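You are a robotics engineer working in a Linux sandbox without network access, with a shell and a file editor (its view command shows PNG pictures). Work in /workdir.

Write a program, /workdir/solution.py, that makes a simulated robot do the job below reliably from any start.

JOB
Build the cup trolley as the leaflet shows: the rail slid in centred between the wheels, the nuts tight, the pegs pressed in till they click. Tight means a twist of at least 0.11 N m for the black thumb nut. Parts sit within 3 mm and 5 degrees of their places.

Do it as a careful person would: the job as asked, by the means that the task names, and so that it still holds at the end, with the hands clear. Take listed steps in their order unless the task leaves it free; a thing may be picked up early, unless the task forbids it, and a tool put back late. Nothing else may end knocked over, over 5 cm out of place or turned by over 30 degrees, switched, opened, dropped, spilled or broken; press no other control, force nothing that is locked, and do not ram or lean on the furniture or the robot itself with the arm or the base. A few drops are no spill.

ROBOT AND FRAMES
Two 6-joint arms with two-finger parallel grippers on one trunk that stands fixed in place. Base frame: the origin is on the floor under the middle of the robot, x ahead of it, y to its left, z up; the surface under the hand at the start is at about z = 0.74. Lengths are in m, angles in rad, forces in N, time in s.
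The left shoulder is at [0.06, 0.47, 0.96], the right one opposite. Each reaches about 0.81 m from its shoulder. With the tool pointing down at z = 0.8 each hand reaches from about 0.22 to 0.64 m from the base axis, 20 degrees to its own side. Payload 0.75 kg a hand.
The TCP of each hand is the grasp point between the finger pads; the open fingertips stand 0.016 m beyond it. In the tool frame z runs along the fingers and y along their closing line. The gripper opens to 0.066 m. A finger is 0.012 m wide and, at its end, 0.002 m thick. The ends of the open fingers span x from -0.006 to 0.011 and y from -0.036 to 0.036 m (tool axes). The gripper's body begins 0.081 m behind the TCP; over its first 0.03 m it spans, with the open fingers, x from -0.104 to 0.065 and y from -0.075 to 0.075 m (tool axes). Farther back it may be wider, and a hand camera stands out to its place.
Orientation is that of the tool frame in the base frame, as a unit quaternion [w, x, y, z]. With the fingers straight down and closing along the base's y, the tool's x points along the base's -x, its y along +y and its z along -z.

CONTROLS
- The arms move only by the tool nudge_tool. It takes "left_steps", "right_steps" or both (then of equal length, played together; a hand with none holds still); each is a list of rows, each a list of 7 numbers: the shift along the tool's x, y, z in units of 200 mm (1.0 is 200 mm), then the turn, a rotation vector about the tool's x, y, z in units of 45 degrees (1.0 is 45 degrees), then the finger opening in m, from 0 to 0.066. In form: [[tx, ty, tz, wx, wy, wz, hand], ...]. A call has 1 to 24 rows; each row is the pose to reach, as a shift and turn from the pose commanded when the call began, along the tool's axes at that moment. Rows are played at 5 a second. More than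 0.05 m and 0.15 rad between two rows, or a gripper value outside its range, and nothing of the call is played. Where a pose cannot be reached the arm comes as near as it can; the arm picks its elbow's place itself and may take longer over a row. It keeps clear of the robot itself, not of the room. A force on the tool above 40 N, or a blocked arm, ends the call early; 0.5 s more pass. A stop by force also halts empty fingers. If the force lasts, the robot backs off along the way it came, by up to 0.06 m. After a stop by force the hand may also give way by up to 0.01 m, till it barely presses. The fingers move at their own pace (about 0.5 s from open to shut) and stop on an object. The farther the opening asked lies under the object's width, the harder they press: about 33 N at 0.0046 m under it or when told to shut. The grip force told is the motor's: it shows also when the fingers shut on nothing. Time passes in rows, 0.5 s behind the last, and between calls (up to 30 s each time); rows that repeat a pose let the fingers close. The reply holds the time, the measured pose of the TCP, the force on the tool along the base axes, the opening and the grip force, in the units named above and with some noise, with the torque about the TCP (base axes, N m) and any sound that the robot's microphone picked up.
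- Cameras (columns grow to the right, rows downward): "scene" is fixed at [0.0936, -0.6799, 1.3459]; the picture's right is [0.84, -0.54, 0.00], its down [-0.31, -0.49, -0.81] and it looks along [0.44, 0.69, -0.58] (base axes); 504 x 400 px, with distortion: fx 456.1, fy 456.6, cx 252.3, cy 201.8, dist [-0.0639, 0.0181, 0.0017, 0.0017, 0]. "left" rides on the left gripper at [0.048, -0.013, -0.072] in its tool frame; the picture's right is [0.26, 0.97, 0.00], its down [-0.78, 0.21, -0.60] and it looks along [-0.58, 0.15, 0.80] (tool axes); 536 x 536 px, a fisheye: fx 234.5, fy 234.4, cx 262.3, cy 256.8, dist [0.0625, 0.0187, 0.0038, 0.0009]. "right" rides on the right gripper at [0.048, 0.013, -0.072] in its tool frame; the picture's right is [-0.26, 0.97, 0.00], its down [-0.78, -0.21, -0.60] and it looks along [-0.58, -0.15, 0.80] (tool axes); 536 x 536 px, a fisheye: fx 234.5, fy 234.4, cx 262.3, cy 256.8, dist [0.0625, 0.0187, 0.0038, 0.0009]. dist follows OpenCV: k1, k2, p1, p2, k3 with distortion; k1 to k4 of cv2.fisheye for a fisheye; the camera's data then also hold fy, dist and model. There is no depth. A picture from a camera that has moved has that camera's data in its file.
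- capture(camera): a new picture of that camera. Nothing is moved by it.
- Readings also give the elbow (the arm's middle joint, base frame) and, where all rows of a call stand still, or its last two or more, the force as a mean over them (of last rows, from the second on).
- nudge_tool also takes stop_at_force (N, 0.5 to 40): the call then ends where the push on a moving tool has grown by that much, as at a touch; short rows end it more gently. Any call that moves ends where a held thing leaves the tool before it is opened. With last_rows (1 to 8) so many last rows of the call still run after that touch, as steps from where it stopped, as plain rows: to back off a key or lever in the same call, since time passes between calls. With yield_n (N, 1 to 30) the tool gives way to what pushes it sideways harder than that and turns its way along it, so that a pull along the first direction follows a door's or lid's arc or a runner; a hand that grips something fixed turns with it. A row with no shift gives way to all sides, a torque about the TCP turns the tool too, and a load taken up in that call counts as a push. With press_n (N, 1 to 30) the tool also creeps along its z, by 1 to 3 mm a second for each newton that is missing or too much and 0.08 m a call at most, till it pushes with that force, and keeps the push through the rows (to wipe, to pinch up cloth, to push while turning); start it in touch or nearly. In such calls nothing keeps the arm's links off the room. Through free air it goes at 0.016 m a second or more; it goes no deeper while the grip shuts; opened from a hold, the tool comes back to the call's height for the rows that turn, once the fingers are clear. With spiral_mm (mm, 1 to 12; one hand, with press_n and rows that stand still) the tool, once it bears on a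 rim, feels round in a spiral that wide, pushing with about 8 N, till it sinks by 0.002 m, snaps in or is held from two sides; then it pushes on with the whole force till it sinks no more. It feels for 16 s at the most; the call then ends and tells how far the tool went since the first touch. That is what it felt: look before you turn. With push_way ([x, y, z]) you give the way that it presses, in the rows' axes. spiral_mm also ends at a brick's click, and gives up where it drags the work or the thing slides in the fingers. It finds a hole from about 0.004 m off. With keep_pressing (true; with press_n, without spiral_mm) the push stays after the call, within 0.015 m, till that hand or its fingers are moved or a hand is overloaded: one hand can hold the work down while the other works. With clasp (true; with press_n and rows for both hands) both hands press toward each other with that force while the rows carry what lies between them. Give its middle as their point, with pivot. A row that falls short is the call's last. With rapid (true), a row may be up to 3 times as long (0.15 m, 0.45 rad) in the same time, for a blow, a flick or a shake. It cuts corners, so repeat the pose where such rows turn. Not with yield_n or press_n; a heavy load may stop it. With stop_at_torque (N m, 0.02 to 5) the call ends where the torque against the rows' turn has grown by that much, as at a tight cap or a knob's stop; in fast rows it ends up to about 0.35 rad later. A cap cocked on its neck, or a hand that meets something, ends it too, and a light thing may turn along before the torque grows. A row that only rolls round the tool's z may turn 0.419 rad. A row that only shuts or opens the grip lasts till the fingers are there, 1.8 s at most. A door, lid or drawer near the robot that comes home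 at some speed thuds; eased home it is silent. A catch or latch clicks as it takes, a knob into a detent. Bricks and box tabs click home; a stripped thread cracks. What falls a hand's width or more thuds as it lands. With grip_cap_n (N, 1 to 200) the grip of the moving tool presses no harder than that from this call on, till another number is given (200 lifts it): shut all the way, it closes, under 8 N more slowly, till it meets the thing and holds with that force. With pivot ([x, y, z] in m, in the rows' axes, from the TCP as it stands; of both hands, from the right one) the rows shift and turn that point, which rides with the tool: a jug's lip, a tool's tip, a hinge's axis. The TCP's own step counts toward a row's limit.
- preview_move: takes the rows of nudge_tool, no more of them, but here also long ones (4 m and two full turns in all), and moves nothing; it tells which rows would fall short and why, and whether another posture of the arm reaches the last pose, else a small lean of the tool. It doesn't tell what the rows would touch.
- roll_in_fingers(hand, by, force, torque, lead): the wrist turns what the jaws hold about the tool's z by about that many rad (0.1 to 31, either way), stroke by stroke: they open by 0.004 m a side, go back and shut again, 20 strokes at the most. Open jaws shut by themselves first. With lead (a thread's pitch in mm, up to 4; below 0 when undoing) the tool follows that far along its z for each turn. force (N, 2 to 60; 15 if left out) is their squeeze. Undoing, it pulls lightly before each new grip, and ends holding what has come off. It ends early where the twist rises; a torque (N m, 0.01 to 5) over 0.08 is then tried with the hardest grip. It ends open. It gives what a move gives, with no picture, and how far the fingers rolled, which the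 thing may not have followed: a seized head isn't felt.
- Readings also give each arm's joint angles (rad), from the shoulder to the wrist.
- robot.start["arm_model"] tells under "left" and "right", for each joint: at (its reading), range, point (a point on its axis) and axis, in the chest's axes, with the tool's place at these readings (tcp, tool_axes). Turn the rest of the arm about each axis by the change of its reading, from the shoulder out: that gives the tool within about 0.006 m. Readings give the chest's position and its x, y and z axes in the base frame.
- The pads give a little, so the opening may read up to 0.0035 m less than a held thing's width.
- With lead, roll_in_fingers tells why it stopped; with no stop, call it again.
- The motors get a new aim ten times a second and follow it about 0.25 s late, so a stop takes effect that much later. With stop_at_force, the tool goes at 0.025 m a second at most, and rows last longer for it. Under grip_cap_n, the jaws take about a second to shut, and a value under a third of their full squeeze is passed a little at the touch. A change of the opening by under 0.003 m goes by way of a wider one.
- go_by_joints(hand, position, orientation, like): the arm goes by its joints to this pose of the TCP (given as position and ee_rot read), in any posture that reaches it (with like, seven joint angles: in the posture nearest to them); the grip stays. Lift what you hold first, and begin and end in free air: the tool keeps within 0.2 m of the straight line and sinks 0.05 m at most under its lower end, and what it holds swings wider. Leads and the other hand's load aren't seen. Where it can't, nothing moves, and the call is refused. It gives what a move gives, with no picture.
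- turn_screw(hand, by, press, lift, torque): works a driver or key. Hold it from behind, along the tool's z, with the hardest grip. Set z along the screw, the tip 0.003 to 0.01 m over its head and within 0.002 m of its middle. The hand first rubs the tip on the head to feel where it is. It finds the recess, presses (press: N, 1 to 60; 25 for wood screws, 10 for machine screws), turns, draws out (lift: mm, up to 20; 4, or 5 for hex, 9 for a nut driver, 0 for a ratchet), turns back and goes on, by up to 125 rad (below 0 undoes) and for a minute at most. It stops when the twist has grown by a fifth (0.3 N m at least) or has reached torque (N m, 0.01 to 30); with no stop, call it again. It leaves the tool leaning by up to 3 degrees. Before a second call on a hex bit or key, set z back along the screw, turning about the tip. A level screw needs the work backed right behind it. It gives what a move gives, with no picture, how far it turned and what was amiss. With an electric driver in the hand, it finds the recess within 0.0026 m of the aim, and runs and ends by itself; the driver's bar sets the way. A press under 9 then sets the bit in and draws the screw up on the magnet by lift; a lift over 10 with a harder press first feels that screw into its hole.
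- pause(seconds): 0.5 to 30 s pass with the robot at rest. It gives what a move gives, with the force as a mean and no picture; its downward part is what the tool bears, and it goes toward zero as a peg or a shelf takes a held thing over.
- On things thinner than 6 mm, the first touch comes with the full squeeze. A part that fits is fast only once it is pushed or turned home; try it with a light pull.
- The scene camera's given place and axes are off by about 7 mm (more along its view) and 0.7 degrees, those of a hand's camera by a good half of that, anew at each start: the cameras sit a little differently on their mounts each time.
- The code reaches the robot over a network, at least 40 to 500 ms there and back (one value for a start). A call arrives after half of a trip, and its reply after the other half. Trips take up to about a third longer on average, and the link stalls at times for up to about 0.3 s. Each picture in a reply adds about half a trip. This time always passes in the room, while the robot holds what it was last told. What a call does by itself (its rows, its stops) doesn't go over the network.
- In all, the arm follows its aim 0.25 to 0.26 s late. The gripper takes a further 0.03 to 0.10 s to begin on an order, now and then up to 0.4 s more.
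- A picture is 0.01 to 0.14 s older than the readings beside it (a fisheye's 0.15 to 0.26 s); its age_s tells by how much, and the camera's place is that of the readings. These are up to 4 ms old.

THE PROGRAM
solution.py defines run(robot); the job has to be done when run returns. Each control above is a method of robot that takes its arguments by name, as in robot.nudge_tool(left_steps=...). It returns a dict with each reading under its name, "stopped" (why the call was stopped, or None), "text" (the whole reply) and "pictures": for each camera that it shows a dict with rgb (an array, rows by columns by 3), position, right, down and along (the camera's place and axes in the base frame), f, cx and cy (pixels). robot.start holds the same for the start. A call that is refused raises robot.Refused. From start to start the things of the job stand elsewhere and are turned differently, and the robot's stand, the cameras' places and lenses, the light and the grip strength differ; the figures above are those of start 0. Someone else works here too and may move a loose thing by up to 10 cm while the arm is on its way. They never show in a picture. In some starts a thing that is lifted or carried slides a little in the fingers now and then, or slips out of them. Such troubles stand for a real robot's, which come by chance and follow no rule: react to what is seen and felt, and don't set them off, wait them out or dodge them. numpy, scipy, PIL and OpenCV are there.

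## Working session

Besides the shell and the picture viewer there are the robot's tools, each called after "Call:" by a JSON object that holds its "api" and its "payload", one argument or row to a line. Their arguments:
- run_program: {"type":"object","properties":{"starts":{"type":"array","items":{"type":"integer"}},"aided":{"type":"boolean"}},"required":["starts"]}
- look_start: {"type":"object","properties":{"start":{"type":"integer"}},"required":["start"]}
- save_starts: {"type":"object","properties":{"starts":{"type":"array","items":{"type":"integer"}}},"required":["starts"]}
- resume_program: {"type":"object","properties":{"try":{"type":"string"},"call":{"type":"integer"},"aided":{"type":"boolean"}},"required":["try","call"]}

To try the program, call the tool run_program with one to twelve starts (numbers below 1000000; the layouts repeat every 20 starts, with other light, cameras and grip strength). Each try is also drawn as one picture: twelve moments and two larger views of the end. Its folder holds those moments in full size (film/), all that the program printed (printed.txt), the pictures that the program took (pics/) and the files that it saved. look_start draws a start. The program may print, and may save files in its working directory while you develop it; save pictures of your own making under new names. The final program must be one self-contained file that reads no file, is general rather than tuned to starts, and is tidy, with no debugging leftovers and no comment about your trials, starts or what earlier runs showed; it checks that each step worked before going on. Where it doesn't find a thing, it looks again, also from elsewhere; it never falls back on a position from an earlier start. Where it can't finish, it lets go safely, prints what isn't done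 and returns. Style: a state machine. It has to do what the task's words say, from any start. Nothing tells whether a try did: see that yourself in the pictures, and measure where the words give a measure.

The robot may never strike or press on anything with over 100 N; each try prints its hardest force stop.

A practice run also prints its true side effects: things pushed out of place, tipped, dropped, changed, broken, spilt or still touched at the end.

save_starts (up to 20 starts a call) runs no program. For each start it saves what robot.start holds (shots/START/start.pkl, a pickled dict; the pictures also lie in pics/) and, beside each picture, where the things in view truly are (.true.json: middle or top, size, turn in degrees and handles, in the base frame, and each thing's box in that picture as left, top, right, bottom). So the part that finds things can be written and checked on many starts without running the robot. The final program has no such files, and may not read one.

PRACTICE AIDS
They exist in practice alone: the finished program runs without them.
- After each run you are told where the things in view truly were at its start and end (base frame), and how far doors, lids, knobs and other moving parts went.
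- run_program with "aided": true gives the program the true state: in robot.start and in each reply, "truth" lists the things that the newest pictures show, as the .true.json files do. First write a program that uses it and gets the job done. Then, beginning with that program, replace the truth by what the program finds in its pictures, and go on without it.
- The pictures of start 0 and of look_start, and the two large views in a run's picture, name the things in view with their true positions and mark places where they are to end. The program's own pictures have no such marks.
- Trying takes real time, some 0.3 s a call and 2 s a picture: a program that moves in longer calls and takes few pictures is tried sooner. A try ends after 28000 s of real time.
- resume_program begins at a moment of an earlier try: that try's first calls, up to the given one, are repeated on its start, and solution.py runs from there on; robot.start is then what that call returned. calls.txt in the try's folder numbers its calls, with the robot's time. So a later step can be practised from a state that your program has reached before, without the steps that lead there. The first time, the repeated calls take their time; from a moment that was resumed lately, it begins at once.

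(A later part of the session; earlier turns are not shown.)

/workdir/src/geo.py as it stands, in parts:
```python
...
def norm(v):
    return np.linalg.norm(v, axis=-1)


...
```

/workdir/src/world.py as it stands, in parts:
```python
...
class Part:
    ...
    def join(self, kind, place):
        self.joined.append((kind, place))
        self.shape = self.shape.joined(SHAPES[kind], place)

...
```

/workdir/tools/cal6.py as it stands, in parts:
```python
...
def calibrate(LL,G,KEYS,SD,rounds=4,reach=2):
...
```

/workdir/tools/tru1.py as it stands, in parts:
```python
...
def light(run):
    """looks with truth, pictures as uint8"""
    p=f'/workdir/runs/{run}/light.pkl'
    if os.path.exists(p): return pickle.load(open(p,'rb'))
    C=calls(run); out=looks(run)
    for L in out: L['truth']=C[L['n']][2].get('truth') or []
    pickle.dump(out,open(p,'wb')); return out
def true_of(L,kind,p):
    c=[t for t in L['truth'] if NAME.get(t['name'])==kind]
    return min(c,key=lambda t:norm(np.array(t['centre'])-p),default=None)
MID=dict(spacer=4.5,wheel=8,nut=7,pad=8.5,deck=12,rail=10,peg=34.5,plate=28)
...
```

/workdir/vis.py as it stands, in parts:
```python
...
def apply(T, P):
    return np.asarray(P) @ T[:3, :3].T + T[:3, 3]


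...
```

```bash
cd /workdir; cat src/det.py src/survey.py; cat tools/dbg.py tools/dev.py tools/ed.py tools/lg.sh
```

```text
from cam import *


# ---------------------------------------------------------------- finding parts by colour

BENCH = np.array([(0.16, -0.60), (0.80, 0.52)])
CELL = 2 * MM
LOOKS = {  # outline in mm, height of its widest face in mm, turns to try
    "nut": ((19.5, 19.5), 13, 0), "spacer": ((17, 17), 9, 0), "wheel": ((36, 36), 9, 0), "pad": ((56, 56), 16, 0),
    "deck": ((150, 102), 9, 24), "plate": ((150, 84), 9, 24), "rail": ((220, 20), 16, 48), "holder": ((100, 38), 13, 24)}


def bench_grid(low=BENCH[0], high=BENCH[1], cell=CELL):
    return np.dstack(np.meshgrid(*[np.arange(a, b, cell) for a, b in zip(low, high)], indexing="ij"))


def at_height(xy, z):
    return np.concatenate([xy, np.full(xy.shape[:-1] + (1,), TABLE + z)], -1)


def colours(view, tint=None):
    """Per pixel: lightness, warmth and yellowness, each measured from the bare table's; and the table's own."""
    L = np.log(cv2.GaussianBlur(view.rgb, (0, 0), 0.7) + 12)
    F = np.dstack([L[..., 1], L[..., 0] - L[..., 2], L[..., 1] - (L[..., 0] + L[..., 2]) / 2])
    px = view.pixels(at_height(bench_grid((0.28, -0.36), (0.62, 0.34), 8 * MM), 0))
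    table = view.sample(F, px[view.shows(px)])
    base = np.median(table, 0) if tint is None else tint
    for _ in range(3):
        like = np.all(np.abs(table - base) < (0.8, 0.06, 0.025), 1)
        base = np.median(table[like], 0) if like.sum() > 20 else base
    small, clear = F[2::4, 2::4], view.clear[2::4, 2::4] > 0
    bare = (clear & np.all(np.abs(small - base) < (0.45, 0.05, 0.02), -1)).astype(np.float32)
    local = (cv2.GaussianBlur(small * bare[..., None], (0, 0), 9) + 0.01 * base) / (
        cv2.GaussianBlur(bare, (0, 0), 9)[..., None] + 0.01)
    return F - cv2.resize(local.astype(np.float32), F.shape[1::-1]), base


def classes(colour):
    """How much colours look like each of the materials on the table."""
    light, warm, yellow = np.moveaxis(colour, -1, 0)
    return dict(
        table=ramp(np.abs(warm + 0.005), 0.085, 0.045) * ramp(light, -1.2, -0.8),
        tape=ramp(yellow, 0.04, 0.1),
        grey=ramp(warm, -0.04, -0.09) * ramp(warm, -0.55, -0.4),
        dark=ramp(light, -0.22, -0.48) * ramp(warm, -0.02, -0.08) * ramp(warm, -0.55, -0.4),
        dim=ramp(light, 0.1, -0.3),
        light=ramp(light, -0.15, 0.1),
        blue=ramp(warm, -0.3, -0.5),
        wood=ramp(warm, 0.1, 0.25) * ramp(yellow, 0.12, 0.07) * ramp(yellow, -0.1, -0.04),
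        yellow=ramp(warm, 0.2, 0.35) * ramp(yellow, 0.06, 0.12))


def band(size, yaw, inner, outer, cell):
    """A kernel over what lies between two margins round an outline (mm)."""
    step = cell / MM
    n = int(((max(size) if yaw is None else np.hypot(*size)) / 2 + outer) / step) + 1
    g = np.dstack(np.meshgrid(*[np.arange(-n, n + 1) * step] * 2, indexing="ij"))
    d = norm(g) - size[0] / 2 if yaw is None else np.max(np.abs(g @ rot_z(yaw)[:2, :2]) - np.array(size) / 2, -1)
    k = ramp(d, inner - step / 2, inner + step / 2) * ramp(d, outer + step / 2, outer - step / 2)
    return (k / k.sum()).astype(np.float32)


class Plan:
    """A view's colours laid out as maps of level planes over the table."""

    def __init__(self, view, low=BENCH[0], high=BENCH[1]):
        self.view, self.xy, self.levels = view, bench_grid(low, high), {}

    def level(self, mm):
        if mm not in self.levels:
            view = self.view
            C = apply(inv(view.pose), at_height(self.xy, mm * MM)).astype(np.float32)
            px = view.lens(C)
            sharp = np.sum(C * C, -1) < 0.8 * (view.pose[2, 3] - TABLE)
            self.levels[mm] = dict(classes(view.sample(view.colours, px)), seen=1.0 * (view.shows(px) & sharp))
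        return self.levels[mm]

    def tests(self, kind):
        """What a kind of part shows within and round its outline: (map, inner margin, outer margin)."""
        low, top = self.level(0), self.level(LOOKS[kind][1])
        bare = np.max([np.maximum(m["table"], m["tape"]) for m in (low, top)], 0)
        if kind == "nut":
            return [(top["dark"], -6, -2), (bare, 2.5, 7)]
        if kind == "spacer":
            return [(top["grey"] * (1 - 0.8 * top["dark"]), -3, -1), (bare, 3, 7)]
        if kind == "wheel":
            return [(top["grey"], -12, -4), (top["light"], -6, -2), (bare, 3, 7)]
        if kind == "pad":
            return [(top["wood"], -99, -2), (1 - top["wood"] * low["wood"], 2, 8), (bare, 3, 8)]
        if kind == "deck":
            return [(top["blue"], -99, -2), (top["blue"], -10, -2), (1 - top["blue"] * low["blue"], 2, 8)]
        if kind == "plate":
            body = np.maximum(top["grey"] * (0.6 + 0.4 * top["dim"]), top["dark"])
            return [(body, -99, -2), (body, -8, -2), (bare, 3, 9)]
        if kind == "rail":
            return [(top["grey"] * (1 - 0.6 * top["dark"]), -99, -2), (bare, 2, 9)]
        return [(np.maximum(top["wood"], 0.9 * top["yellow"]), -99, -2), (bare, 3, 9)]

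    def find(self, kind, least):
        """Places where a kind of part shows, as (score, pose), the best first."""
        size, height, turns = LOOKS[kind]
        skip = 2 if turns else 1

        def thinned(image):
            return cv2.blur(image.astype(np.float32), (2 * skip - 1,) * 2)[::skip, ::skip]

        seen = self.level(height)["seen"]
        tests = [(thinned(values * seen), inner, outer) for values, inner, outer in self.tests(kind)]
        seen, xy = thinned(seen), self.xy[::skip, ::skip]
        yaws = np.arange(turns) * np.pi / turns if turns else [None]
        scores = np.ones((len(yaws),) + seen.shape, np.float32)
        for score, yaw in zip(scores, yaws):
            for values, inner, outer in tests:
                k = band(size, yaw, inner, outer, CELL * skip)
                mean, part = (cv2.filter2D(m, -1, k, borderType=cv2.BORDER_CONSTANT) for m in (values, seen))
                score *= mean / np.maximum(part, 0.7)
                if score.max() < 0.8 * least:
                    break
        score, found = scores.max(0), []
        while score.max() > least and len(found) < 12:
            at = np.unravel_index(score.argmax(), score.shape)
            away = norm(xy - xy[at])
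            w = np.maximum(score - 0.85 * score[at], 0) * (away < 6 * MM * skip)
            x, y = np.tensordot(w, xy, 2) / w.sum()
            found.append((float(score[at]), on_table(x, y, yaws[scores[:, at[0], at[1]].argmax()] or 0.0)))
            score[away < 0.9 * max(size) * MM] = 0
        return found
from world import *


# ---------------------------------------------------------------- the first look round

SURE, LIKELY = 0.8, 0.62


def pair_up(world, marks, search, gate):
    """Gives each mark the part that it shows, after the common shift that explains most marks."""
    places = [mark.pose()[:2, 3] for mark in marks]
    offers = [(k, part, part.xy - places[k]) for k, mark in enumerate(marks) for part in world.of_kind(mark.kind)
              if norm(part.xy - places[k]) < search + 3 * gate]
    best, chosen = -1, {}
    for anchor, _, shift in [o for o in offers if norm(o[2]) < search] + [(None, None, np.zeros(2))]:
        pairs, worth = {}, -(norm(shift) / max(search, MM)) ** 2 / 2
        for k, part, d in sorted(offers, key=lambda o: norm(o[2] - shift)):
            slack = gate * (2.5 if LOOKS[part.kind][2] else 1)
            slack += 0 if anchor is None else 0.08 * norm(places[k] - places[anchor])
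            if norm(d - shift) < slack and k not in pairs and part not in pairs.values():
                pairs[k] = part
                worth += marks[k].score ** 3 * (1 - (norm(d - shift) / slack) ** 2 / 2)
        if worth > best:
            best, chosen = worth, pairs
    for k, mark in enumerate(marks):
        mark.part = chosen.get(k)


def map_marks(world, views, search):
    """Puts on the map whatever the views' colours show, one view after the other."""
    def fit(reaches):
        world.solve(views, [mark for view in views for mark in view.marks if mark.part], reaches)

    def adopt(view):
        for mark in view.marks:
            if mark.part is None and mark.score > SURE:
                mark.part = world.add(Part(mark.kind, mark.pose()), 3 * LOOSE)

    for view in views:
        for mark in view.marks:
            mark.part = None
    for view in views:
        pair_up(world, [mark for mark in view.marks if mark.score > SURE - 0.1], search, 0.009)
        fit((20, 10, 5))
        pair_up(world, view.marks, 0, 0.009)
        adopt(view)
        fit((5, 3))
    for _ in range(2):
        for part in world.parts[::-1]:
            twins = [other for other in world.of_kind(part.kind) if other is not part]
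            if any(norm(other.xy - part.xy) < 0.8 * MM * LOOKS[part.kind][0][1] for other in twins):
                world.remove(part)
        for view in views:
            pair_up(world, view.marks, 0, 0.009)
        fit((4, 3, 2))


def tape_line(views):
    """The yellow tape that marks off the other kit, as y at x = 0.45 and its slope."""
    xy = bench_grid((0.25, 0.2), (0.68, 0.6))
    seen, tape = np.zeros((2,) + xy.shape[:2])
    for view in views:
        px = view.pixels(at_height(xy, 0))
        seen += view.shows(px)
        tape += view.shows(px) * classes(view.sample(view.colours, px))["tape"]
    tape = cv2.blur(tape / np.maximum(seen, 1), (5, 1))
    lines = []
    for slope in np.arange(-0.3, 0.31, 0.02):
        steps = np.round(slope * (xy[:, 0, 0] - 0.45) / CELL).astype(int)
        along = np.mean([np.roll(row, -step) for row, step in zip(tape, steps)], 0)
        lines.append((along.max(), xy[0, along.argmax(), 1], slope))
    strength, y, slope = max(lines)
    return (y, slope) if strength > 0.25 else (BENCH[1, 1], 0.0)


class Ground:
    """Where the table was seen bare, and how high what stands elsewhere may be."""

    def __init__(self, views):
        self.xy = bench_grid()
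        votes = np.zeros(self.xy.shape[:2])
        for view in views:
            px = view.pixels(at_height(self.xy, 0))
            look = classes(view.sample(view.colours, px))
            near = norm(at_height(self.xy, 0) - view.pose[:3, 3]) < 0.55
            votes = np.maximum(votes, view.shows(px) * near * np.maximum(look["table"], look["tape"]))
        self.bare = cv2.medianBlur((votes > 0.6).astype(np.uint8), 3)
        self.tape = tape_line(views)

    def cells(self, image, xy):
        at = np.clip(np.round((xy - BENCH[0]) / CELL).astype(int), 0, np.array(image.shape) - 1)
        return image[at[..., 0], at[..., 1]]

    def bare_round(self, part):
        """The share of bare table round a part."""
        P = at_height(bench_grid(part.xy - 0.13, part.xy + 0.13, 3 * MM), 0)
        return self.cells(self.bare, P[np.abs(part.distance(P) - 10 * MM) < 4 * MM][:, :2]).mean()

    def raise_walls(self, parts):
        """What is neither bare table nor a part, far back or beyond the tape, is taken to stand tall."""
        covered = np.min([part.distance(at_height(self.xy, 0)) for part in parts], 0) < 8 * MM
        self.table = cv2.morphologyEx(self.bare | covered, cv2.MORPH_CLOSE, np.ones((7, 7), np.uint8))
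        self.inside = CELL * cv2.distanceTransform(np.uint8(self.table * (self.ours(self.xy) > 0)), cv2.DIST_L2, 5)
        before = self.table[np.abs(self.xy[:, 0, 0] - 0.42) < 0.14].mean(0) > 0.6
        back = (self.table == 0) & (self.xy[..., 0] > 0.56) & (self.ours(self.xy) > -0.1) & (before | (self.xy[..., 1] > 0))
        run = np.zeros(back.shape, np.float32)
        for k in range(1, len(run)):
            run[k] = back[k] * (run[k - 1] + CELL)
        walls = np.maximum(np.minimum(2.5 * run, 0.22), 0.07 * (self.table == 0) * (self.ours(self.xy) < 0))
        self.walls = cv2.dilate(walls.astype(np.float32), np.ones((3, 11), np.uint8))

    def distance(self, P):
        """How far points lie over the leaflet and the other kit."""
        walls = self.cells(self.walls, P[..., :2])
        return np.where(walls > 0, P[..., 2] - TABLE - walls, np.inf)

    def ours(self, xy):
        """How far points lie on this side of the tape."""
        return self.tape[0] + self.tape[1] * (xy[..., 0] - 0.45) - xy[..., 1]


def worth(part, views, outlines, known):
    """How sure it is that a part is what it seems; one that was known before may go by its outline alone."""
    scores = sorted(mark.score for view in views for mark in view.marks if mark.part is part)[::-1] + [0, 0]
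    support = sorted(outline.support() for outline in outlines if outline.part is part)[::-1] + [0, 0]
    by_colour = (0.7 * scores[0] + 0.3 * scores[1]) * (0.5 + 0.3 * support[0] + 0.2 * support[1])
    return max(by_colour, 0.75 * support[1] * (part in known))


def sift(world, worths, wanted, trolley):
    """Keeps the surest parts of each kind, and none that lies within a larger one."""
    kept = []
    for kind in ("plate", "deck", "rail", "holder", "pad", "wheel", "nut", "spacer"):
        for part in sorted(world.of_kind(kind), key=worths.get, reverse=True):
            part.worth = worths[part]
            if part in trolley or (worths[part] > 0.5 and sum(other.kind == kind for other in kept) < wanted[kind]
                                   and all(other.distance(part.pose[:3, 3]) > 4 * MM for other in kept)):
                kept.append(part)
            else:
                world.remove(part)


def find_pegs(world, views, count):
    """Puts on the map the pegs that stand in the holder."""
    pegs = [Part("peg", holder.pose @ frame((x, 0, 0))) for holder in world.of_kind("holder") for x in PEG_ROW]
    support = {peg: sorted(Outline(view, peg, pegs).support() for view in views)[-2] for peg in pegs}
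    for peg in sorted(pegs, key=support.get, reverse=True)[:count]:
        world.add(peg, (2 * MM, 2 * MM, 0.1))


def survey(world, views, wanted, trolley):
    """Finds the loose parts, the trolley if it is begun, and the arms' errors in views from above; gives the ground."""
    for part in world.of_kind("peg"):
        world.remove(part)
    known = world.parts[:]
    for part in known:
        world.add(part, (5 * MM, 5 * MM, 5 * DEG))
    for view in views:
        view.marks = [mark for mark in view.marks if not any(part.covers(mark, view) for part in trolley)]
    map_marks(world, views, 0.01 if known else 0.07)
    ground = Ground(views)
    for part in world.parts[:]:
        if part not in known and (ground.ours(part.xy) < -15 * MM or ground.bare_round(part) < 0.6):
            world.remove(part)
    for reaches in ((5, 4, 3), (3, 2, 2), (2, 2)):
        outlines = [outline for view in views for outline in world.outlines(view)]
        marks = [mark for view in views for mark in view.marks if mark.part in world.parts]
        world.solve(views, outlines + marks, reaches)
        if reaches[0] == 3:
            sift(world, {part: worth(part, views, outlines, known) for part in world.parts}, wanted, trolley)
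    world.commit()
    ground.raise_walls(world.parts)
    find_pegs(world, views, wanted["peg"])
    return ground
import sys; sys.path.insert(0,'/workdir/tools')
from dev import *
from du import crop, grid, NAME
from job import *
import copy
np.set_printoptions(linewidth=200,suppress=True,precision=1)
def overlay(H,view,name,extra=(),c=(262,215),half=150,sc=3):
    held=[a.held for a in H.arms.values() if a.held and a.hand==view.hand]
    O=H.world.outlines(view,held); pts=[np.vstack([o.project()[0] for o in O]) if O else [],np.vstack([Outline(view,p).project()[0] for p in held+list(extra)]) if held or extra else []]
    cv2.imwrite(f'o_{name}.png',crop(view,c,half,sc,pts,gamma=0.75))
def tr(robot,kinds=None,near=None,r=0.13):
    out=[]
    for t in robot.truth or []:
        k=NAME.get(t['name'],t['name'])
        if (kinds is None or k in kinds) and (near is None or norm(np.array(t['centre'][:2])-near[:2])<r): out.append(f"{k}{np.round((np.array(t['centre'])-[0,0,TABLE])*1e3).astype(int).tolist()}y{t['yaw']:.0f}t{t['tilt']}".replace(' ',''))
    return ' '.join(out)
def save(H,tag=''):
    r=H.body.robot; H.body.robot=None; rep=H.body.reply; H.body.reply=None
    pickle.dump(H,open(f'state{r.n+r.base}.pkl','wb')); H.body.robot=r; H.body.reply=rep; print('==',r.n+r.base,tag,'t',round(r.last['clock']))
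def load(robot,run,n):
    H=pickle.load(open(f'/workdir/runs/{run}/state{n}.pkl','rb')); H.body.robot=robot
    if robot: robot.base=n
    H.troubles=[]; H.loose_nut=getattr(H,'loose_nut',None); H.body.sounds=[]
    for p in H.world.parts+[a.held for a in H.arms.values() if a.held]:
        J=getattr(p,'joined',[]); p.joined=[]; p.shape=SHAPES[p.kind]
        for j in J: p.join(*j)
    return H
_look=Hands.look
def look(self,arm,*loose,**kw):
    r=self.body.robot; g0=arm.grasp; p0=[p.pose for p in loose]; snap=self.body.snap; got=[]
    self.body.snap=lambda a:(got.append(snap(a)),got[-1])[1]
    try: v=_look(self,arm,*loose,**kw)
    finally:
        del self.body.snap; v=got[-1]; n=r.n+r.base
        with open('looks.pkl','ab') as f: pickle.dump(dict(n=r.n,hand=v.hand,tool=v.tool,mount=arm.calibration.mount,opening=v.opening,parts=[(p.kind,p.pose,list(p.joined)) for p in self.world.parts],held=(arm.held.kind,arm.held.pose) if arm.held else None),f)
        sup=getattr(v,'support',{}); s=f' L{n} {arm.hand[0]}'
        for p,q in zip(loose,p0): d=gap(q,p.pose); s+=f' {p.kind} {sup.get(p,0):.2f} {np.r_[d[:2]/MM,d[5]/DEG]}'
        if arm.held: d=gap(g0,arm.grasp); s+=f' held {getattr(v,"held",0):.2f} {np.r_[d[:3]/MM,d[3:]/DEG]} w{arm.width*1e3:.1f}'
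        print(s+(' T '+tr(r,['rail','deck','plate']) if arm.held and arm.held.kind in ('rail','deck') else '')); overlay(self,v,f'{n}')
    return v
Hands.look=look
_th=Hands.take_hold
def take_hold(self,part,move):
    print(f' take {part.kind} {part.xy*1e3} {move.hand} cost {move.cost:.1f} tilt {move.tilt/DEG:.0f} head {(move.heading-bearing(move.hand,part.xy))/DEG:.0f}'); return _th(self,part,move)
Hands.take_hold=take_hold
def play(H,until='done',steps=99,limit=4):
    r=H.body.robot
    out=sys.stdout; sys.stdout=open('log.txt','w',buffering=1); t0=time.process_time(); w0=time.time()
    try:
        for _ in range(steps):
            if H.state==until or len(H.troubles)>limit: break
            H.step(); save(H,H.state)
            if H.plate and r.truth: print('  T',tr(r,None,H.plate.xy,0.075))
    except Exception: traceback.print_exc(file=sys.stdout); print(traceback.format_exc()[-300:],file=out)
    sys.stdout=out; print(H.state,H.troubles,'cpu',round(time.process_time()-t0),'wall',round(time.time()-w0))

RES={}
def start(robot,table):
    """resumed runs find their saved state by the clock"""
    t=robot.start['clock']
    if t<1: return Job(robot)
    best=None
    for run,n in table:
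        for l in open(f'/workdir/runs/{run}/calls.txt'):
            if l.split()[0]==str(n) and (best is None or abs(float(l.split()[1])-t)<best[0]): best=(abs(float(l.split()[1])-t),run,n)
    print('resume',best); return load(robot,*best[1:])
import sys; sys.path.insert(0,'/workdir/src')
import pickle, numpy as np, time, os, traceback
class Tap:
    """logs every call and reply"""
    def __init__(s,robot):
        s._r=robot; s.base=0; s.start=robot.start; s.Refused=robot.Refused; s.n=0; s.f=open('calls.pkl','wb'); s.truth={}
        pickle.dump(('start',{},dict(robot.start)),s.f); s.see(robot.start); s.last=robot.start
    def see(s,r):
        if r.get('truth'): s.truth=r['truth']
    def __getattr__(s,name):
        if name.startswith('_'): raise AttributeError(name)
        def call(**kw):
            s.n+=1
            try: r=getattr(s._r,name)(**kw)
            except s.Refused as e:
                print('REFUSED',name,e); pickle.dump((name,kw,str(e)),s.f); raise
            pickle.dump((name,kw,dict(r)),s.f); s.f.flush(); s.see(r)
            if 'clock' in r: s.last=r
            if r.get('stopped'): print('STOPPED',s.n,r['stopped'])
            return r
        return call
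def calls(run):
    out=[]
    with open(f'/workdir/runs/{run}/calls.pkl','rb') as f:
        while True:
            try: out.append(pickle.load(f))
            except EOFError: return out
class Replay:
    """plays a log back to the program, whatever it asks"""
    class Refused(Exception): pass
    class End(BaseException): pass
    def __init__(s,run,n=0): s.log=calls(run); s.start=s.last=s.log[0][2]; s.n=n; s.truth=s.start.get('truth')
    def __getattr__(s,name):
        if name.startswith('_'): raise AttributeError(name)
        def call(**kw):
            s.n+=1
            if s.n>=len(s.log) or s.log[s.n][0]!=name: raise s.End(f'call {s.n} {name}')
            r=s.log[s.n][2]
            if isinstance(r,str): raise s.Refused(r)
            if 'clock' in r: s.last=r
            if r.get('truth'): s.truth=r['truth']
            return r
        return call
def edit(p,*pairs):
    p='/workdir/'+p; s=open(p).read()
    for a,b in pairs:
        if isinstance(a,tuple):
            i=s.index(a[0]); j=s.index(a[1],i) if a[1] else len(s); s=s[:i]+b+s[j:]
        else:
            assert s.count(a)==1,(p,a,s.count(a)); s=s.replace(a,b)
    open(p,'w').write(s)
#!/bin/bash
grep -v "^  T" /workdir/runs/$1/log.txt | grep -v "^ L[0-9]* . [a-z]* 0.[6-9][0-9] \[[-0. 1-9]*\]\( held 0.[5-9].*\)\?$" | cut -c1-${2:-170}
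```

```bash
cd /workdir; df -h . | tail -1; du -sh runs; ls runs | tail -12; ls runs/025_start40 | grep -v "^o_\|^state" | head; ls v | head -30; cat tools/tru1.py tools/zm.py tools/du.py tools/cal6.py
```

```text
/dev/vda        252G  7.2G   74G   9% /
5.7G	runs
024_start22
024_start23
024_start24
024_start25
025_start26
025_start27
025_start28
025_start29
025_start40
025_start41
025_start43
025_start44
calls.pkl
calls.txt
film
film.png
light.pkl
log.txt
looks.pkl
pics
printed.txt
solution.py
a.png
b.png
ba.pkl
ba2.pkl
ba3.pkl
cal1.pkl
cal3.pkl
fing.pkl
m0.png
m12.png
m18.png
m6.png
map0.pkl
map1.pkl
map10.pkl
map11.pkl
map19.pkl
map2.pkl
map3.pkl
map4.pkl
map5.pkl
map6.pkl
map7.pkl
map9.pkl
o1.txt
o2.txt
s0.png
s1.png
s2.png
s3.png
import sys; sys.path.insert(0,'/workdir/tools')
from cal6 import *
def light(run):
    """looks with truth, pictures as uint8"""
    p=f'/workdir/runs/{run}/light.pkl'
    if os.path.exists(p): return pickle.load(open(p,'rb'))
    C=calls(run); out=looks(run)
    for L in out: L['truth']=C[L['n']][2].get('truth') or []
    pickle.dump(out,open(p,'wb')); return out
def true_of(L,kind,p):
    c=[t for t in L['truth'] if NAME.get(t['name'])==kind]
    return min(c,key=lambda t:norm(np.array(t['centre'])-p),default=None)
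MID=dict(spacer=4.5,wheel=8,nut=7,pad=8.5,deck=12,rail=10,peg=34.5,plate=28)
if __name__=='__main__':
  res={}
  for run in sys.argv[1:]:
    for L in light(run):
        if not L['held']: continue
        k,T=L['held']; pl=[p for kk,p,j in L['parts'] if kk=='plate']
        if not pl: continue
        c=apply(T,(0,0,MID[k]*MM)); t=true_of(L,k,c); tp=true_of(L,'plate',c)
        if t is None or tp is None or norm(c[:2]-pl[0][:2,3])>0.09 or norm(t['centre']-c)>0.02: continue
        ty=tp['yaw']*DEG; ty+=np.pi*(abs(wrapped(ty-yaw_of(pl[0])))>1.5)
        rel=apply(inv(on_table(*tp['centre'][:2],yaw_of(pl[0]))),t['centre']); est=apply(inv(pl[0]),c)
        e=pl[0][:3,:3]@(rel-est); h=unit(L['tool'][:3,0]*(1,1,0)); ee=np.array([e@h,e@np.cross(-UP,h)*SIDE[L['hand']],e[2]])/MM
        res.setdefault(k,[]).append(np.r_[ee,t['tilt'],np.arccos(T[2,2])/DEG,c[2]*1e3-740,L['n'],int(run[-2:])])
  for k,v in res.items():
    v=np.array(v); print(k,len(v),'true-est (toward tool +x, y, up) median',np.median(v[:,:3],0),'mad',1.48*np.median(np.abs(v[:,:3]-np.median(v[:,:3],0)),0),'tilt',np.median(v[:,3:5],0))
    for s in np.unique(v[:,-1]): print('     ',int(s),np.median(v[v[:,-1]==s,:5],0),end='')
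    print()
  pickle.dump(res,open('/tmp/res.pkl','wb'))
import sys; sys.path.insert(0,'/workdir/tools')
from tru1 import *
# zm.py out cols half scale mode run:n,n,...
out,cols,half,sc,mode=sys.argv[1],int(sys.argv[2]),int(sys.argv[3]),float(sys.argv[4]),sys.argv[5]; ims=[]
for a in sys.argv[6:]:
    run,ns=a.split(':'); LL={L['n']:L for L in light(run)}
    for n in ns.split(','):
        L=LL[int(n)]; v=mkview(L); parts=mkparts(L,SHAPES); held=[p for p in parts if p.held]
        c=v.pixels(apply(held[0].pose,(0,0,MID[held[0].kind]*MM))) if held else v.pixels(apply(v.tool,(0.003,0,0.02)))
        pts=[np.vstack([np.zeros((0,2))]+[Outline(v,p,parts).project()[0] for p in parts if p.held==h and len(Outline(v,p,parts).P)]) for h in (False,True)]
        for m in mode:
            im=crop(v,c,half,sc,pts if m=='o' else (),gamma=0.7); cv2.putText(im,f'{run[-2:]}:{n}',(4,16),0,0.5,(0,255,255),1); ims.append(im)
grid(ims,cols,out)
import sys; sys.path.insert(0,'/workdir/src')
import pickle, numpy as np, cv2, time, glob
np.set_printoptions(linewidth=200,suppress=True,precision=2)
NAME={'black axle plate':'plate','blue trolley deck':'deck','white rail wheel':'wheel','aluminium spacer':'spacer','black thumb nut':'nut','cork cup pad':'pad','slotted aluminium rail':'rail','yellow cup peg':'peg'}
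def caps(run):
    return [e for e in pickle.load(open(f'/workdir/runs/{run}/log.pkl','rb')) if e['kind']=='cap']
def crop(v,c,half,sc,pts=(),gain=1.0,gamma=1.0):
    M=np.array([[sc,0,-(c[0]-half)*sc],[0,sc,-(c[1]-half)*sc]],float)
    im=cv2.warpAffine(v.rgb[...,::-1].copy(),M,(int(2*half*sc),)*2,flags=cv2.INTER_CUBIC)
    im=(np.clip(im*gain/255,0,1)**gamma*255).astype(np.uint8).copy()
    cols=[(0,0,255),(0,255,0),(255,0,255),(255,255,0)]
    for k,P in enumerate(pts):
        for p in np.reshape(P,(-1,2)):
            q=M@[p[0],p[1],1]
            if abs(q).max()<5000: cv2.circle(im,(int(round(q[0]*8)),int(round(q[1]*8))),8 if sc>2.5 else 4,cols[k%4],-1,cv2.LINE_AA,3)
    return im
def grid(ims,cols,out):
    H=max(i.shape[0] for i in ims);W=max(i.shape[1] for i in ims); rows=(len(ims)+cols-1)//cols
    M=np.zeros((rows*H,cols*W,3),np.uint8)
    for k,i in enumerate(ims): M[k//cols*H:k//cols*H+i.shape[0],k%cols*W:k%cols*W+i.shape[1]]=i
    cv2.imwrite(out,M)
def alltruth(s):
    import json
    T={}
    for c in ['scene','left','right']:
        for t in json.load(open(f'/workdir/shots/{s%20}/pics/000_{c}.true.json'))['things']:
            if t['name'] in NAME: T[(t['name'],tuple(t['centre']))]=t
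    return list(T.values())
import sys; sys.path.insert(0,'/workdir/tools')
from dbg import *
import kit
def looks(run):
    C=calls(run); out=[]
    with open(f'/workdir/runs/{run}/looks.pkl','rb') as f:
        while True:
            try: L=pickle.load(f)
            except EOFError: return out
            L['pic']=C[L['n']][2]['pictures'][L['hand']]; L['pic']=dict(L['pic'],rgb=np.asarray(L['pic']['rgb'],np.uint8)); L['run']=run; out.append(L)
def mkview(L):
    v=View(L['pic']); v.mask_hand(L['mount'],L['opening']); v.pose=L.setdefault('pose',L['tool']@L['mount']); v.tool=v.pose@inv(L['mount']); return v
def shape(S,kind,joined):
    s=S[kind]
    for k,p in joined: s=s.joined(S[k],p)
    return s
def mkparts(L,S):
    if 'P' not in L: L['P']=[[k,p,j,False] for k,p,j in L['parts'] if norm(p[:3,3]-L['tool'][:3,3])<0.19]+([[*L['held'],[],True]] if L['held'] else [])
    out=[]
    for k,p,j,h in L['P']: q=Part(k,p); q.shape=shape(S,k,j); q.joined=j; q.held=h; out.append(q)
    return out
def calibrate(LL,G,KEYS,SD,rounds=4,reach=2):
    keys=[k for kk in KEYS.values() for k in kk.split()]; G0=dict(G); n=len(keys)
    for it in range(rounds):
        S=make_shapes(G); S2={k:make_shapes(dict(G,**{k:G[k]+0.1})) for k in keys}
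        H=np.diag([SD.get(k,0.7)**-2 for k in keys]); b=-H@np.array([G[k]-G0[k] for k in keys]); sups={}
        for L in LL:
            v=mkview(L); parts=mkparts(L,S); eye=v.pose[:3,3]
            for inner in range(3):
                OO=[o for o in (Outline(v,p,parts) for p in parts) if len(o.P)>=8 and o.support()>0.5]
                m=6+3*len(OO); A=np.zeros((m+n,m+n)); c=np.zeros(m+n)
                pv=np.array([1.5*MM]*3+[0.3*DEG]*3)**-2.; A[:6,:6]=np.diag(pv); c[:6]=-pv*gap(L['tool'],v.tool)
                for i,o in enumerate(OO):
                    W,N,off,w=o.measure(reach); g=v.pull(W,N); J=np.zeros((len(W),m+n)); J[:,:6]=-np.c_[g,np.cross(W-v.tool[:3,3],g)]; s=slice(6+3*i,9+3*i)
                    J[:,s]=g if o.part.held else np.c_[g[:,:2],np.cross(W-o.part.pose[:3,3],g)[:,2]]; A[s,s]+=np.diag(np.array([2*MM,2*MM,2*MM if o.part.held else 0.02])**-2.)
                    if inner==2:
                        kinds={o.part.kind}|{k for k,_ in o.part.joined}; px=v.pixels(W); seen=inv(v.pose)@o.part.pose; d=norm(o.part.pose[:3,3]-eye); sups.setdefault(o.part.kind+'*'*o.part.held,[]).append(o.support())
                        for kind in kinds&set(KEYS):
                            for k in KEYS[kind].split():
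                                p2,n2=v.project(seen,*shape(S2[k],o.part.kind,o.part.joined).contour(inv(seen)[:3,3],1.0*d/234))
                                dd,ii=cKDTree(np.c_[p2,2*n2]).query(np.c_[px,2*N]); J[:,m+keys.index(k)]=np.where(dd<1,np.sum((p2[ii]-px)*unit(n2[ii]+N),1)/0.1,0)
                    A+=J.T@(w[:,None]*J); c+=J.T@(w*off)
                x=np.linalg.solve(A[:m,:m],c[:m]); v.tool=nudged(v.tool,x[:6]); L['pose']=v.pose=v.tool@L['mount']
                for o,st in zip(OO,x[6:].reshape(-1,3)): o.part.pose=nudged(o.part.pose,np.r_[st,0,0,0] if o.part.held else np.r_[st[:2],0,0,0,st[2]])
            for e,p in zip(L['P'],parts): e[1]=p.pose
            K=A[m:,:m]@np.linalg.inv(A[:m,:m]); H+=0.3*(A[m:,m:]-K@A[:m,m:]); b+=0.3*(c[m:]-K@c[:m])
        x=np.linalg.solve(H,b)
        for k,d in zip(keys,x): G[k]+=float(np.clip(1.4*d,-0.7,0.7))
        print(it,' '.join(f'{k}={G[k]:.2f}' for k in keys)); print('  ',{k:round(float(np.mean(s)),2) for k,s in sups.items()},'dz',np.mean([gap(L['tool']@L['mount'],L['pose'])[2] for L in LL])/MM,flush=True)
if __name__=='__main__':
    LL=[L for r in ('014_start2','014_start11','015_start2','015_start11') for L in looks(r) if not(L['held'] and L['held'][0]=='rail')][1::2]; print(len(LL))
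    KEYS=dict(plate='pl pw pc pb pt sx sy ar ah tr th tc',spacer='sr sb sh s0',wheel='wr wr2 wf wz hub hz wb',nut='nr nb nh nw',rail='rl rw rb rt',pad='cr cb ch',holder='ol ow oc ot',peg='gr gb gh')
    calibrate(LL,dict(G),KEYS,dict(sx=0.01,sy=0.01,pl=0.2,pw=0.2,sr=0.2,wr=0.2))
```

View /workdir/runs/025_start40/film.png

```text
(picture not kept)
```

```bash
cd /workdir; cp -r src src_ctx6; grep -n "take peg" -A22 runs/025_start40/log.txt | grep -v "  T" | cut -c1-150 | head -60
```

```text
298: take peg [367.4 257.2] left cost 1.6 tilt 0 head 335
299- L803 l peg 0.66 [-0.5  1.3  0. ]
300- L806 l peg 0.67 [-0.8  1.2 -0. ]
301- L809 l plate 0.79 [ 0.2 -0.2 -0.2] held 0.95 [ 0.7 -0.2 -0.6  0.5  1.8 -0. ] w10.5
302- L813 l plate 0.75 [0.  0.  0.1] held 0.96 [ 0.2 -0.2 -0.2  0.4  0.1 -0. ] w10.5
303- L814 l plate 0.76 [-0.1 -0.  -0. ] held 0.98 [ 0.1 -0.1 -0.2  0.1 -0.1 -0. ] w10.5
304-   sunk 1.2 [-0.3 -0.1]
305-   sunk 0.9 [-0.3 -0.3]
306-   sunk 0.3 [-0.7 -0. ]
307-   press 5 [-0.2  0.1 36.6] ['heard: snap']
308- L823 l plate 0.73 [0.2 0.2 0.1] held 0.90 [ 1.6 -0.  -0.4 -0.2  2.7  0. ] w10.5
309- L826 l plate 0.80 [-0.2 -0.3 -0.1]
310-   lean (0.92, array([-0.4,  2.4]), array([-0.8, -0.2,  0.3]))
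311-== 826 pegs t 1457
313: take peg [378.8 227.8] left cost 2.6 tilt 0 head 337
314- L828 l peg 0.61 [-0.1  0.4 -0.1]
315- L832 l peg 0.68 [ 1.  -0.8  0. ]
316- L835 l plate 0.79 [-0.6 -0.5  0.1] held 0.85 [ 1.5 -0.5 -0.   0.2  1.9 -0. ] w10.4
317- L838 l plate 0.77 [0.  0.3 0.1] held 0.80 [-0.1 -0.  -0.1 -0.  -0.2  0. ] w10.4
318- L840 l plate 0.79 [ 0.3 -0.3  0. ] held 0.80 [ 0. -0.  0.  0.  0. -0.] w10.4
319-   sunk 1.6 [-0.   0.7]
320-   press 5 [-0.2  0.7 35.4] ['heard: snap']
321- L848 l plate 0.78 [-0.2 -0.   0. ] held 0.80 [ 1.  -0.2  0.4  0.4  2.6 -0. ] w10.4
322- L851 l plate 0.76 [ 0.1 -0.1 -0.2]
323-   lean (0.91, array([ 3.1, -0. ]), array([-0. ,  0.8,  0.4]))
324-== 851 pegs t 1497
326: take peg [390.2 197.7] left cost 2.7 tilt 0 head 295
327- L853 l peg 0.74 [-0.8 -0.5  0. ]
328- L856 l peg 0.64 [-0.1  0.9  0. ]
329- L859 l plate 0.84 [ 0.9 -0.4 -0. ] held 0.77 [ 1.7  0.4  0.2  0.2  1.7 -0. ] w10.6
330- L864 l plate 0.83 [-0.1  0.   0. ] held 0.85 [-0.1 -0.   0.3  0.1  0.2 -0. ] w10.6
331- L867 l plate 0.80 [0.1 0.  0. ] held 0.80 [ 0.2  0.   0.   0.   0.5 -0. ] w10.6
332- L868 l plate 0.82 [-0.1 -0.  -0. ] held 0.88 [-0.1 -0.   0.  -0.  -0.4  0. ] w10.6
333-   sunk -0.3 [ 0.7 -0.2]
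334-   sunk -0.4 [ 1.5 -2.4]
335-   sunk 0.9 [-0.9  1.8]
336-   press 5 [-0.1  0.5 35.3] ['heard: snap']
337- L877 l plate 0.79 [-0.  -0.4  0.1] held 0.88 [ 1.6 -0.2 -0.7  0.3  2.6 -0. ] w10.6
338- L880 l plate 0.82 [-0.1  0.2 -0.1]
339-   lean (0.85, array([0.4, 0.4]), array([-0.3,  0.3,  0.6]))
340-== 880 pegs t 1549
342-== 880 inspect t 1549
344-== 881 done t 1554
```

```bash
cd /workdir; python tools/zm.py v/a.png 4 90 2 ro 025_start40:803,806,814,823,826,880
```

```text
(no output)
```

View /workdir/v/a.png

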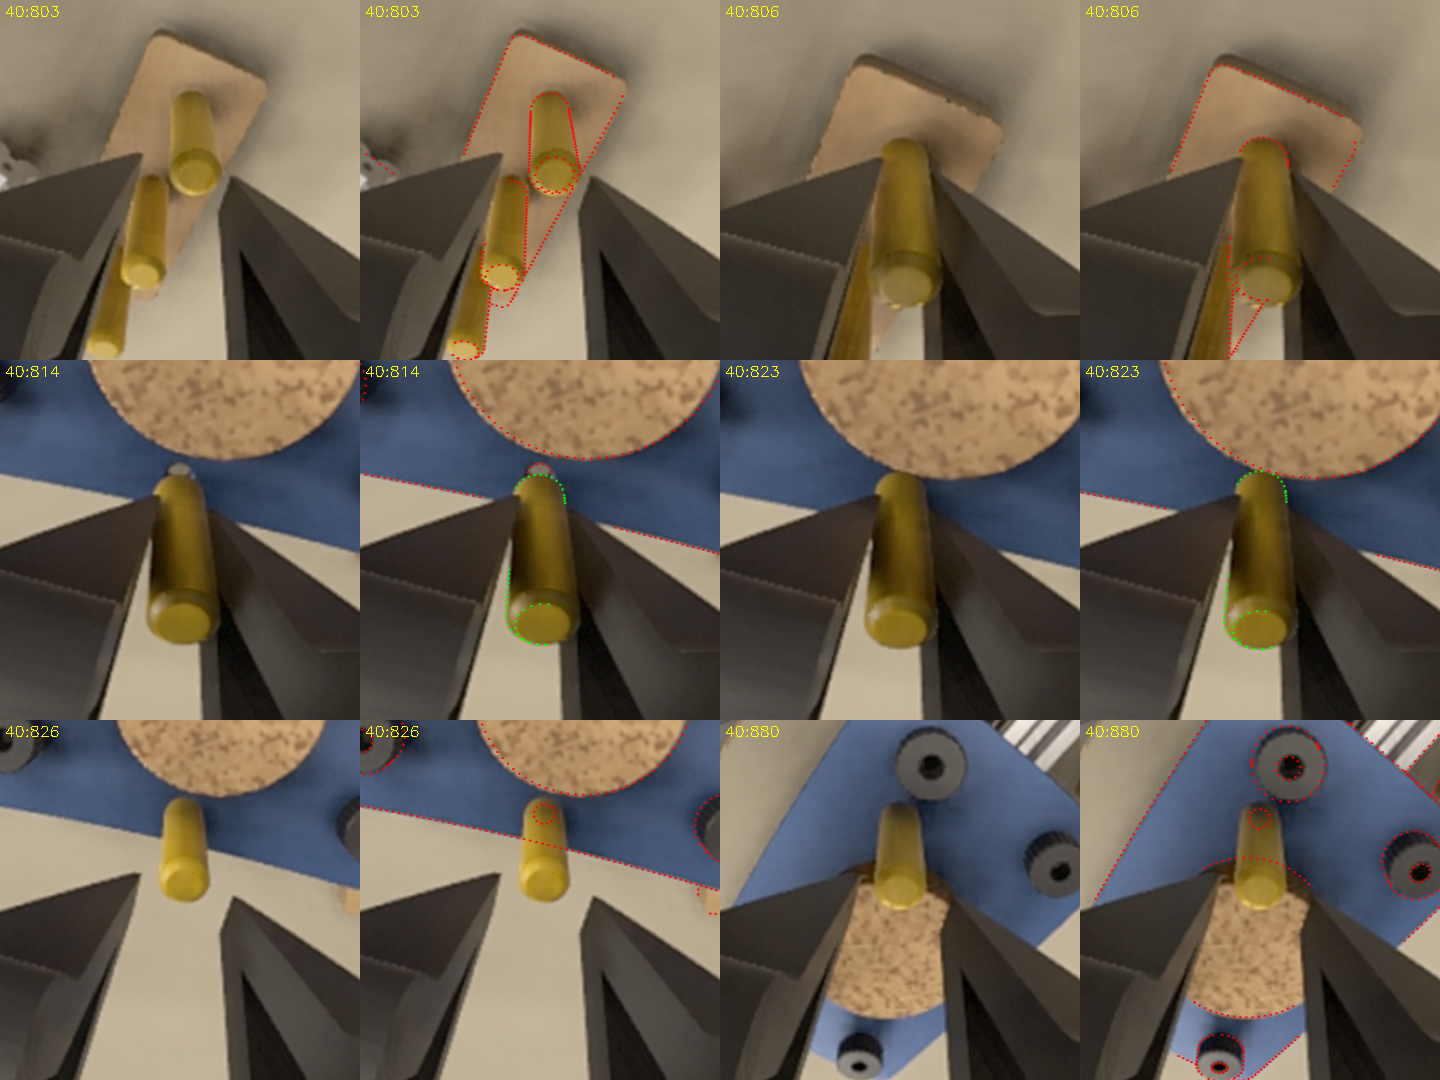

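```bash
cd /workdir; cat > tools/cal7.py <<'E'
import sys; sys.path.insert(0,'/workdir/tools')
from tru1 import *
import kit
LL=[]
for r in ('025_start40','025_start27','025_start41','025_start44'):
    for L in light(r):
        pegs=[p for k,p,j in L['parts'] if k=='peg' and norm(p[:2,3]-L['tool'][:2,3])<0.07]
        if pegs and not L['held'] and L['opening']>0.015:
            L['parts']=[(k,p,j) for k,p,j in L['parts'] if k in('peg','holder','nut','pad')]; LL.append(L)
print(len(LL))
g=dict(G,gh=62,gb=14.5)
calibrate(LL,g,dict(holder='ol ow oc ot',peg='gr gb gh gc gt'),dict(gh=1.5,ol=0.5,ow=0.5),rounds=5)
E
python tools/cal7.py
```

```text
38
0 ol=99.04 ow=38.52 oc=3.89 ot=14.47 gr=5.81 gb=14.56 gh=61.94 gc=2.02 gt=4.32
   {'nut': 0.96, 'holder': 0.76, 'peg': 0.82} dz 0.192273424493347
1 ol=98.85 ow=38.70 oc=4.01 ot=14.37 gr=5.78 gb=14.35 gh=62.13 gc=2.11 gt=4.27
   {'nut': 0.95, 'holder': 0.78, 'peg': 0.85} dz -0.21728888441982655
2 ol=98.64 ow=38.83 oc=4.13 ot=14.43 gr=5.76 gb=14.31 gh=62.21 gc=2.07 gt=4.23
   {'nut': 0.95, 'holder': 0.8, 'peg': 0.86} dz -0.1682933091361968
3 ol=98.54 ow=38.93 oc=4.23 ot=14.41 gr=5.75 gb=14.23 gh=62.28 gc=1.98 gt=4.19
   {'nut': 0.95, 'holder': 0.81, 'peg': 0.87} dz -0.06645786501738742
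4 ol=98.52 ow=38.98 oc=4.28 ot=14.43 gr=5.74 gb=14.24 gh=62.32 gc=1.93 gt=4.16
   {'nut': 0.95, 'holder': 0.81, 'peg': 0.88} dz 0.030494626204965868
```

```bash
cd /workdir; grep -h "isn't\|can't\|no way\|doesn't\|STOPPED" runs/02[45]*/log.txt | sort | uniq -c | sort -rn | head -30; cat > tools/slips.py <<'E'
import sys; sys.path.insert(0,'/workdir/tools')
from tru1 import *
# first look after a carry: how far the part lies from where it was pinched
for run in sys.argv[1:]:
    out=[]; prev=None
    for L in light(run):
        if L['held'] and prev is not None and (not prev['held']):
            k,T=L['held']; cand=[p for kk,p,j in prev['parts'] if kk==k]
            if not cand: prev=L; continue
            P=min(cand,key=lambda p:norm(p[:3,3]-prev['tool'][:3,3]))
            g0=inv(prev['tool'])@P; g1=inv(L['tool'])@T; d=gap(g0,g1); t=true_of(L,k,apply(T,(0,0,MID[k]*MM)))
            out.append(f"{k[:2]}({d[0]/MM:.1f},{d[2]/MM:.1f},t{t['tilt'] if t else -1})")
        prev=L
    print(run[-2:],' '.join(out))
E
python tools/slips.py $(cd runs; ls -d 025*)
```

```text
      7 spacers: no way to bring the spacer
      5 spacers: the spacer isn't on its seat
      3 survey: can't find the deck
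      2 survey: can't find the spacer
      2 spacers: the spacer isn't properly in the fingers
      2 pegs: the peg isn't where it was
      2 pegs: the peg doesn't click in
      1 wheels: the wheel isn't where it was
      1 spacers: the spacer isn't where it was
      1 recover: the spacer isn't where it was put
      1 recover: the peg isn't where it was put
      1 rail: the trolley isn't where it was
      1 rail: the rail isn't where it was
      1 clear: the pad isn't where it was
      1 STOPPED 90 stopped in row 5 (right hand): the force on the tool passed its limit at 40 N (the readings are from after the stop); the commanded pose is now the measured one
      1 STOPPED 88 stopped in row 6 (right hand): the force on the tool passed its limit at 40 N (the readings are from after the stop); the commanded pose is now the measured one
      1 STOPPED 86 stopped in row 5 (right hand): the force on the tool passed its limit at 40 N (the readings are from after the stop); the commanded pose is now the measured one
      1 STOPPED 86 stopped in row 4 (right hand): the force on the tool passed its limit at 40 N (the readings are from after the stop); the commanded pose is now the measured one
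      1 STOPPED 54 stopped in row 6 (right hand): the force on the tool passed its limit at 40 N (the readings are from after the stop); the commanded pose is now the measured one
      1 STOPPED 52 stopped in row 6 (right hand): the force on the tool passed its limit at 40 N (the readings are from after the stop); the commanded pose is now the measured one
      1 STOPPED 51 stopped in row 9 (right hand): the arm was blocked; the commanded pose is now the measured one
      1 STOPPED 392 stopped in row 13 (left hand): the held thing left the tool; the commanded pose is now the measured one
      1 STOPPED 314 stopped in row 8 (right hand): the force on the tool passed its limit at 42 N (the readings are from after the stop); the commanded pose is now the measured one
      1 STOPPED 284 stopped in row 3 (right hand): the force on the tool passed its limit at 41 N (the readings are from after the stop); the commanded pose is now the measured one
      1 STOPPED 283 stopped in row 6 (right hand): the force on the tool passed its limit at 44 N (the readings are from after the stop); the commanded pose is now the measured one
      1 STOPPED 212 stopped in row 3 (right hand): the force on the tool passed its limit at 52 N (the readings are from after the stop); the commanded pose is now the measured one
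      1 STOPPED 152 stopped in row 4 (right hand): the force on the tool passed its limit at 40 N (the readings are from after the stop); the commanded pose is now the measured one
      1 STOPPED 122 stopped in row 6 (right hand): the force on the tool passed its limit at 40 N (the readings are from after the stop); the commanded pose is now the measured one
      1 STOPPED 121 stopped in row 8 (right hand): the arm was blocked; the commanded pose is now the measured one
      1 STOPPED 119 stopped in row 5 (right hand): the force on the tool passed its limit at 40 N (the readings are from after the stop); the commanded pose is now the measured one
26 sp(1.1,-1.8,t0) sp(0.7,-1.3,t1) sp(0.9,-1.7,t1) sp(0.6,-1.5,t1) wh(0.7,-0.9,t1) wh(0.1,0.3,t1) wh(0.3,-0.5,t0) wh(0.2,-0.4,t1)
27 sp(1.0,-2.2,t1) sp(1.3,-2.0,t0) sp(1.7,-2.8,t0) sp(1.4,-2.4,t2) wh(0.1,-0.1,t1) wh(0.1,-0.1,t1) wh(0.3,-0.4,t1) wh(-0.1,0.5,t1) ra(-0.5,-0.7,t0) de(-0.0,0.1,t0) nu(0.4,-0.6,t0) nu(0.6,-1.0,t1) nu(0.4,-0.6,t0) nu(0.1,-0.4,t0) pa(0.0,-0.1,t0) pe(1.7,0.2,t-1) pe(0.9,0.5,t-1) pe(4.9,-2.1,t-1)
28 sp(1.1,-1.5,t0) sp(-8.7,6.2,t1) sp(0.4,-1.1,t0) sp(-0.1,-1.5,t0)
29 sp(0.5,-0.2,t0) sp(0.4,-0.8,t1) sp(0.5,-1.2,t0) sp(-0.5,0.9,t1)
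40 sp(0.4,-0.7,t1) sp(0.9,-2.4,t0) sp(0.7,-1.3,t1) sp(-0.0,0.1,t0) wh(0.3,-0.7,t1) wh(0.3,-0.6,t1) wh(0.6,-0.8,t0) wh(0.4,-0.4,t1) ra(-0.5,-2.2,t0) de(0.4,-0.2,t1) nu(0.4,-0.6,t0) nu(0.1,-0.1,t0) nu(0.4,-0.5,t0) nu(1.2,-1.4,t0) pa(0.1,-0.0,t1) pe(0.7,-0.6,t-1) pe(1.5,-0.0,t-1) pe(1.7,0.2,t-1)
41 sp(0.5,-0.7,t1) sp(0.8,-1.6,t1) sp(0.7,-1.8,t0) sp(0.8,-1.2,t1) wh(0.3,-0.3,t0) wh(-0.1,0.5,t1) wh(0.6,-0.8,t1) wh(0.3,0.1,t0) ra(0.8,0.0,t0) de(-0.0,-0.0,t1) nu(0.2,-0.4,t0) nu(0.6,-0.9,t0) nu(0.2,-0.2,t0) nu(1.0,-2.3,t4) pa(0.1,0.0,t0) pe(2.4,-0.0,t0) pe(0.9,0.0,t0) pe(3.8,-1.0,t0)
43 sp(0.5,-1.4,t0) sp(0.7,-0.8,t0) sp(1.0,-2.5,t0) sp(1.4,-3.5,t0) wh(0.2,4.2,t1) wh(-0.4,0.7,t1) wh(0.2,-0.4,t1) wh(0.0,-0.1,t1) ra(0.1,0.3,t0)
44 sp(0.7,-1.3,t0) sp(0.5,-1.2,t1) sp(0.6,-1.3,t0) sp(2.5,-0.2,t4) wh(0.5,-0.6,t1) wh(0.3,0.4,t1) wh(0.5,-0.8,t0) wh(-0.1,0.3,t1) ra(-0.4,-0.6,t0) de(0.1,-0.3,t1) nu(0.3,-0.5,t1) nu(0.3,-0.5,t0) nu(0.1,-0.4,t0) nu(0.1,-0.3,t4) pa(0.1,0.1,t1) pe(4.9,-2.1,t-1) pe(4.3,-1.2,t-1) pe(4.4,-1.3,t-1)
```

```bash
cd /workdir; cat runs/025_start40/printed.txt | head -20; grep -h "^  T\|==" runs/025_start40/log.txt | tail -3 | cut -c1-300; for s in 24 25; do grep -n "STOPPED\|isn't" runs/024_start$s/log.txt | head -5; done
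```

```text
done [] cpu 86 wall 2813
  T plate[336,99,28]y-88t0 spacer[360,156,16]y109t0 wheel[360,156,29]y-133t0 spacer[313,43,16]y-143t0 wheel[365,45,29]y101t0 spacer[308,154,16]y-93t0 wheel[313,42,29]y11t0 spacer[365,45,16]y-106t0 wheel[308,154,29]y83t0 rail[336,100,28]y-88t0 deck[336,99,50]y-87t0 pad[337,98,59]y38t0 nut[360,156,57]
== 881 done t 1554
  T plate[336,99,28]y-88t0 spacer[360,156,16]y109t0 wheel[360,156,29]y-133t0 spacer[313,43,16]y-143t0 wheel[365,45,29]y101t0 spacer[308,154,16]y-93t0 wheel[313,42,29]y11t0 spacer[365,45,16]y-106t0 wheel[308,154,29]y83t0 rail[336,100,28]y-88t0 deck[336,99,50]y-87t0 pad[337,98,59]y38t0 nut[360,156,57]
87:STOPPED 212 stopped in row 3 (right hand): the force on the tool passed its limit at 52 N (the readings are from after the stop); the commanded pose is now the measured one
103:spacers: the spacer isn't properly in the fingers
117:STOPPED 283 stopped in row 6 (right hand): the force on the tool passed its limit at 44 N (the readings are from after the stop); the commanded pose is now the measured one
118:STOPPED 284 stopped in row 3 (right hand): the force on the tool passed its limit at 41 N (the readings are from after the stop); the commanded pose is now the measured one
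125:spacers: the spacer isn't properly in the fingers
83:wheels: the wheel isn't where it was
180:STOPPED 392 stopped in row 13 (left hand): the held thing left the tool; the commanded pose is now the measured one
```

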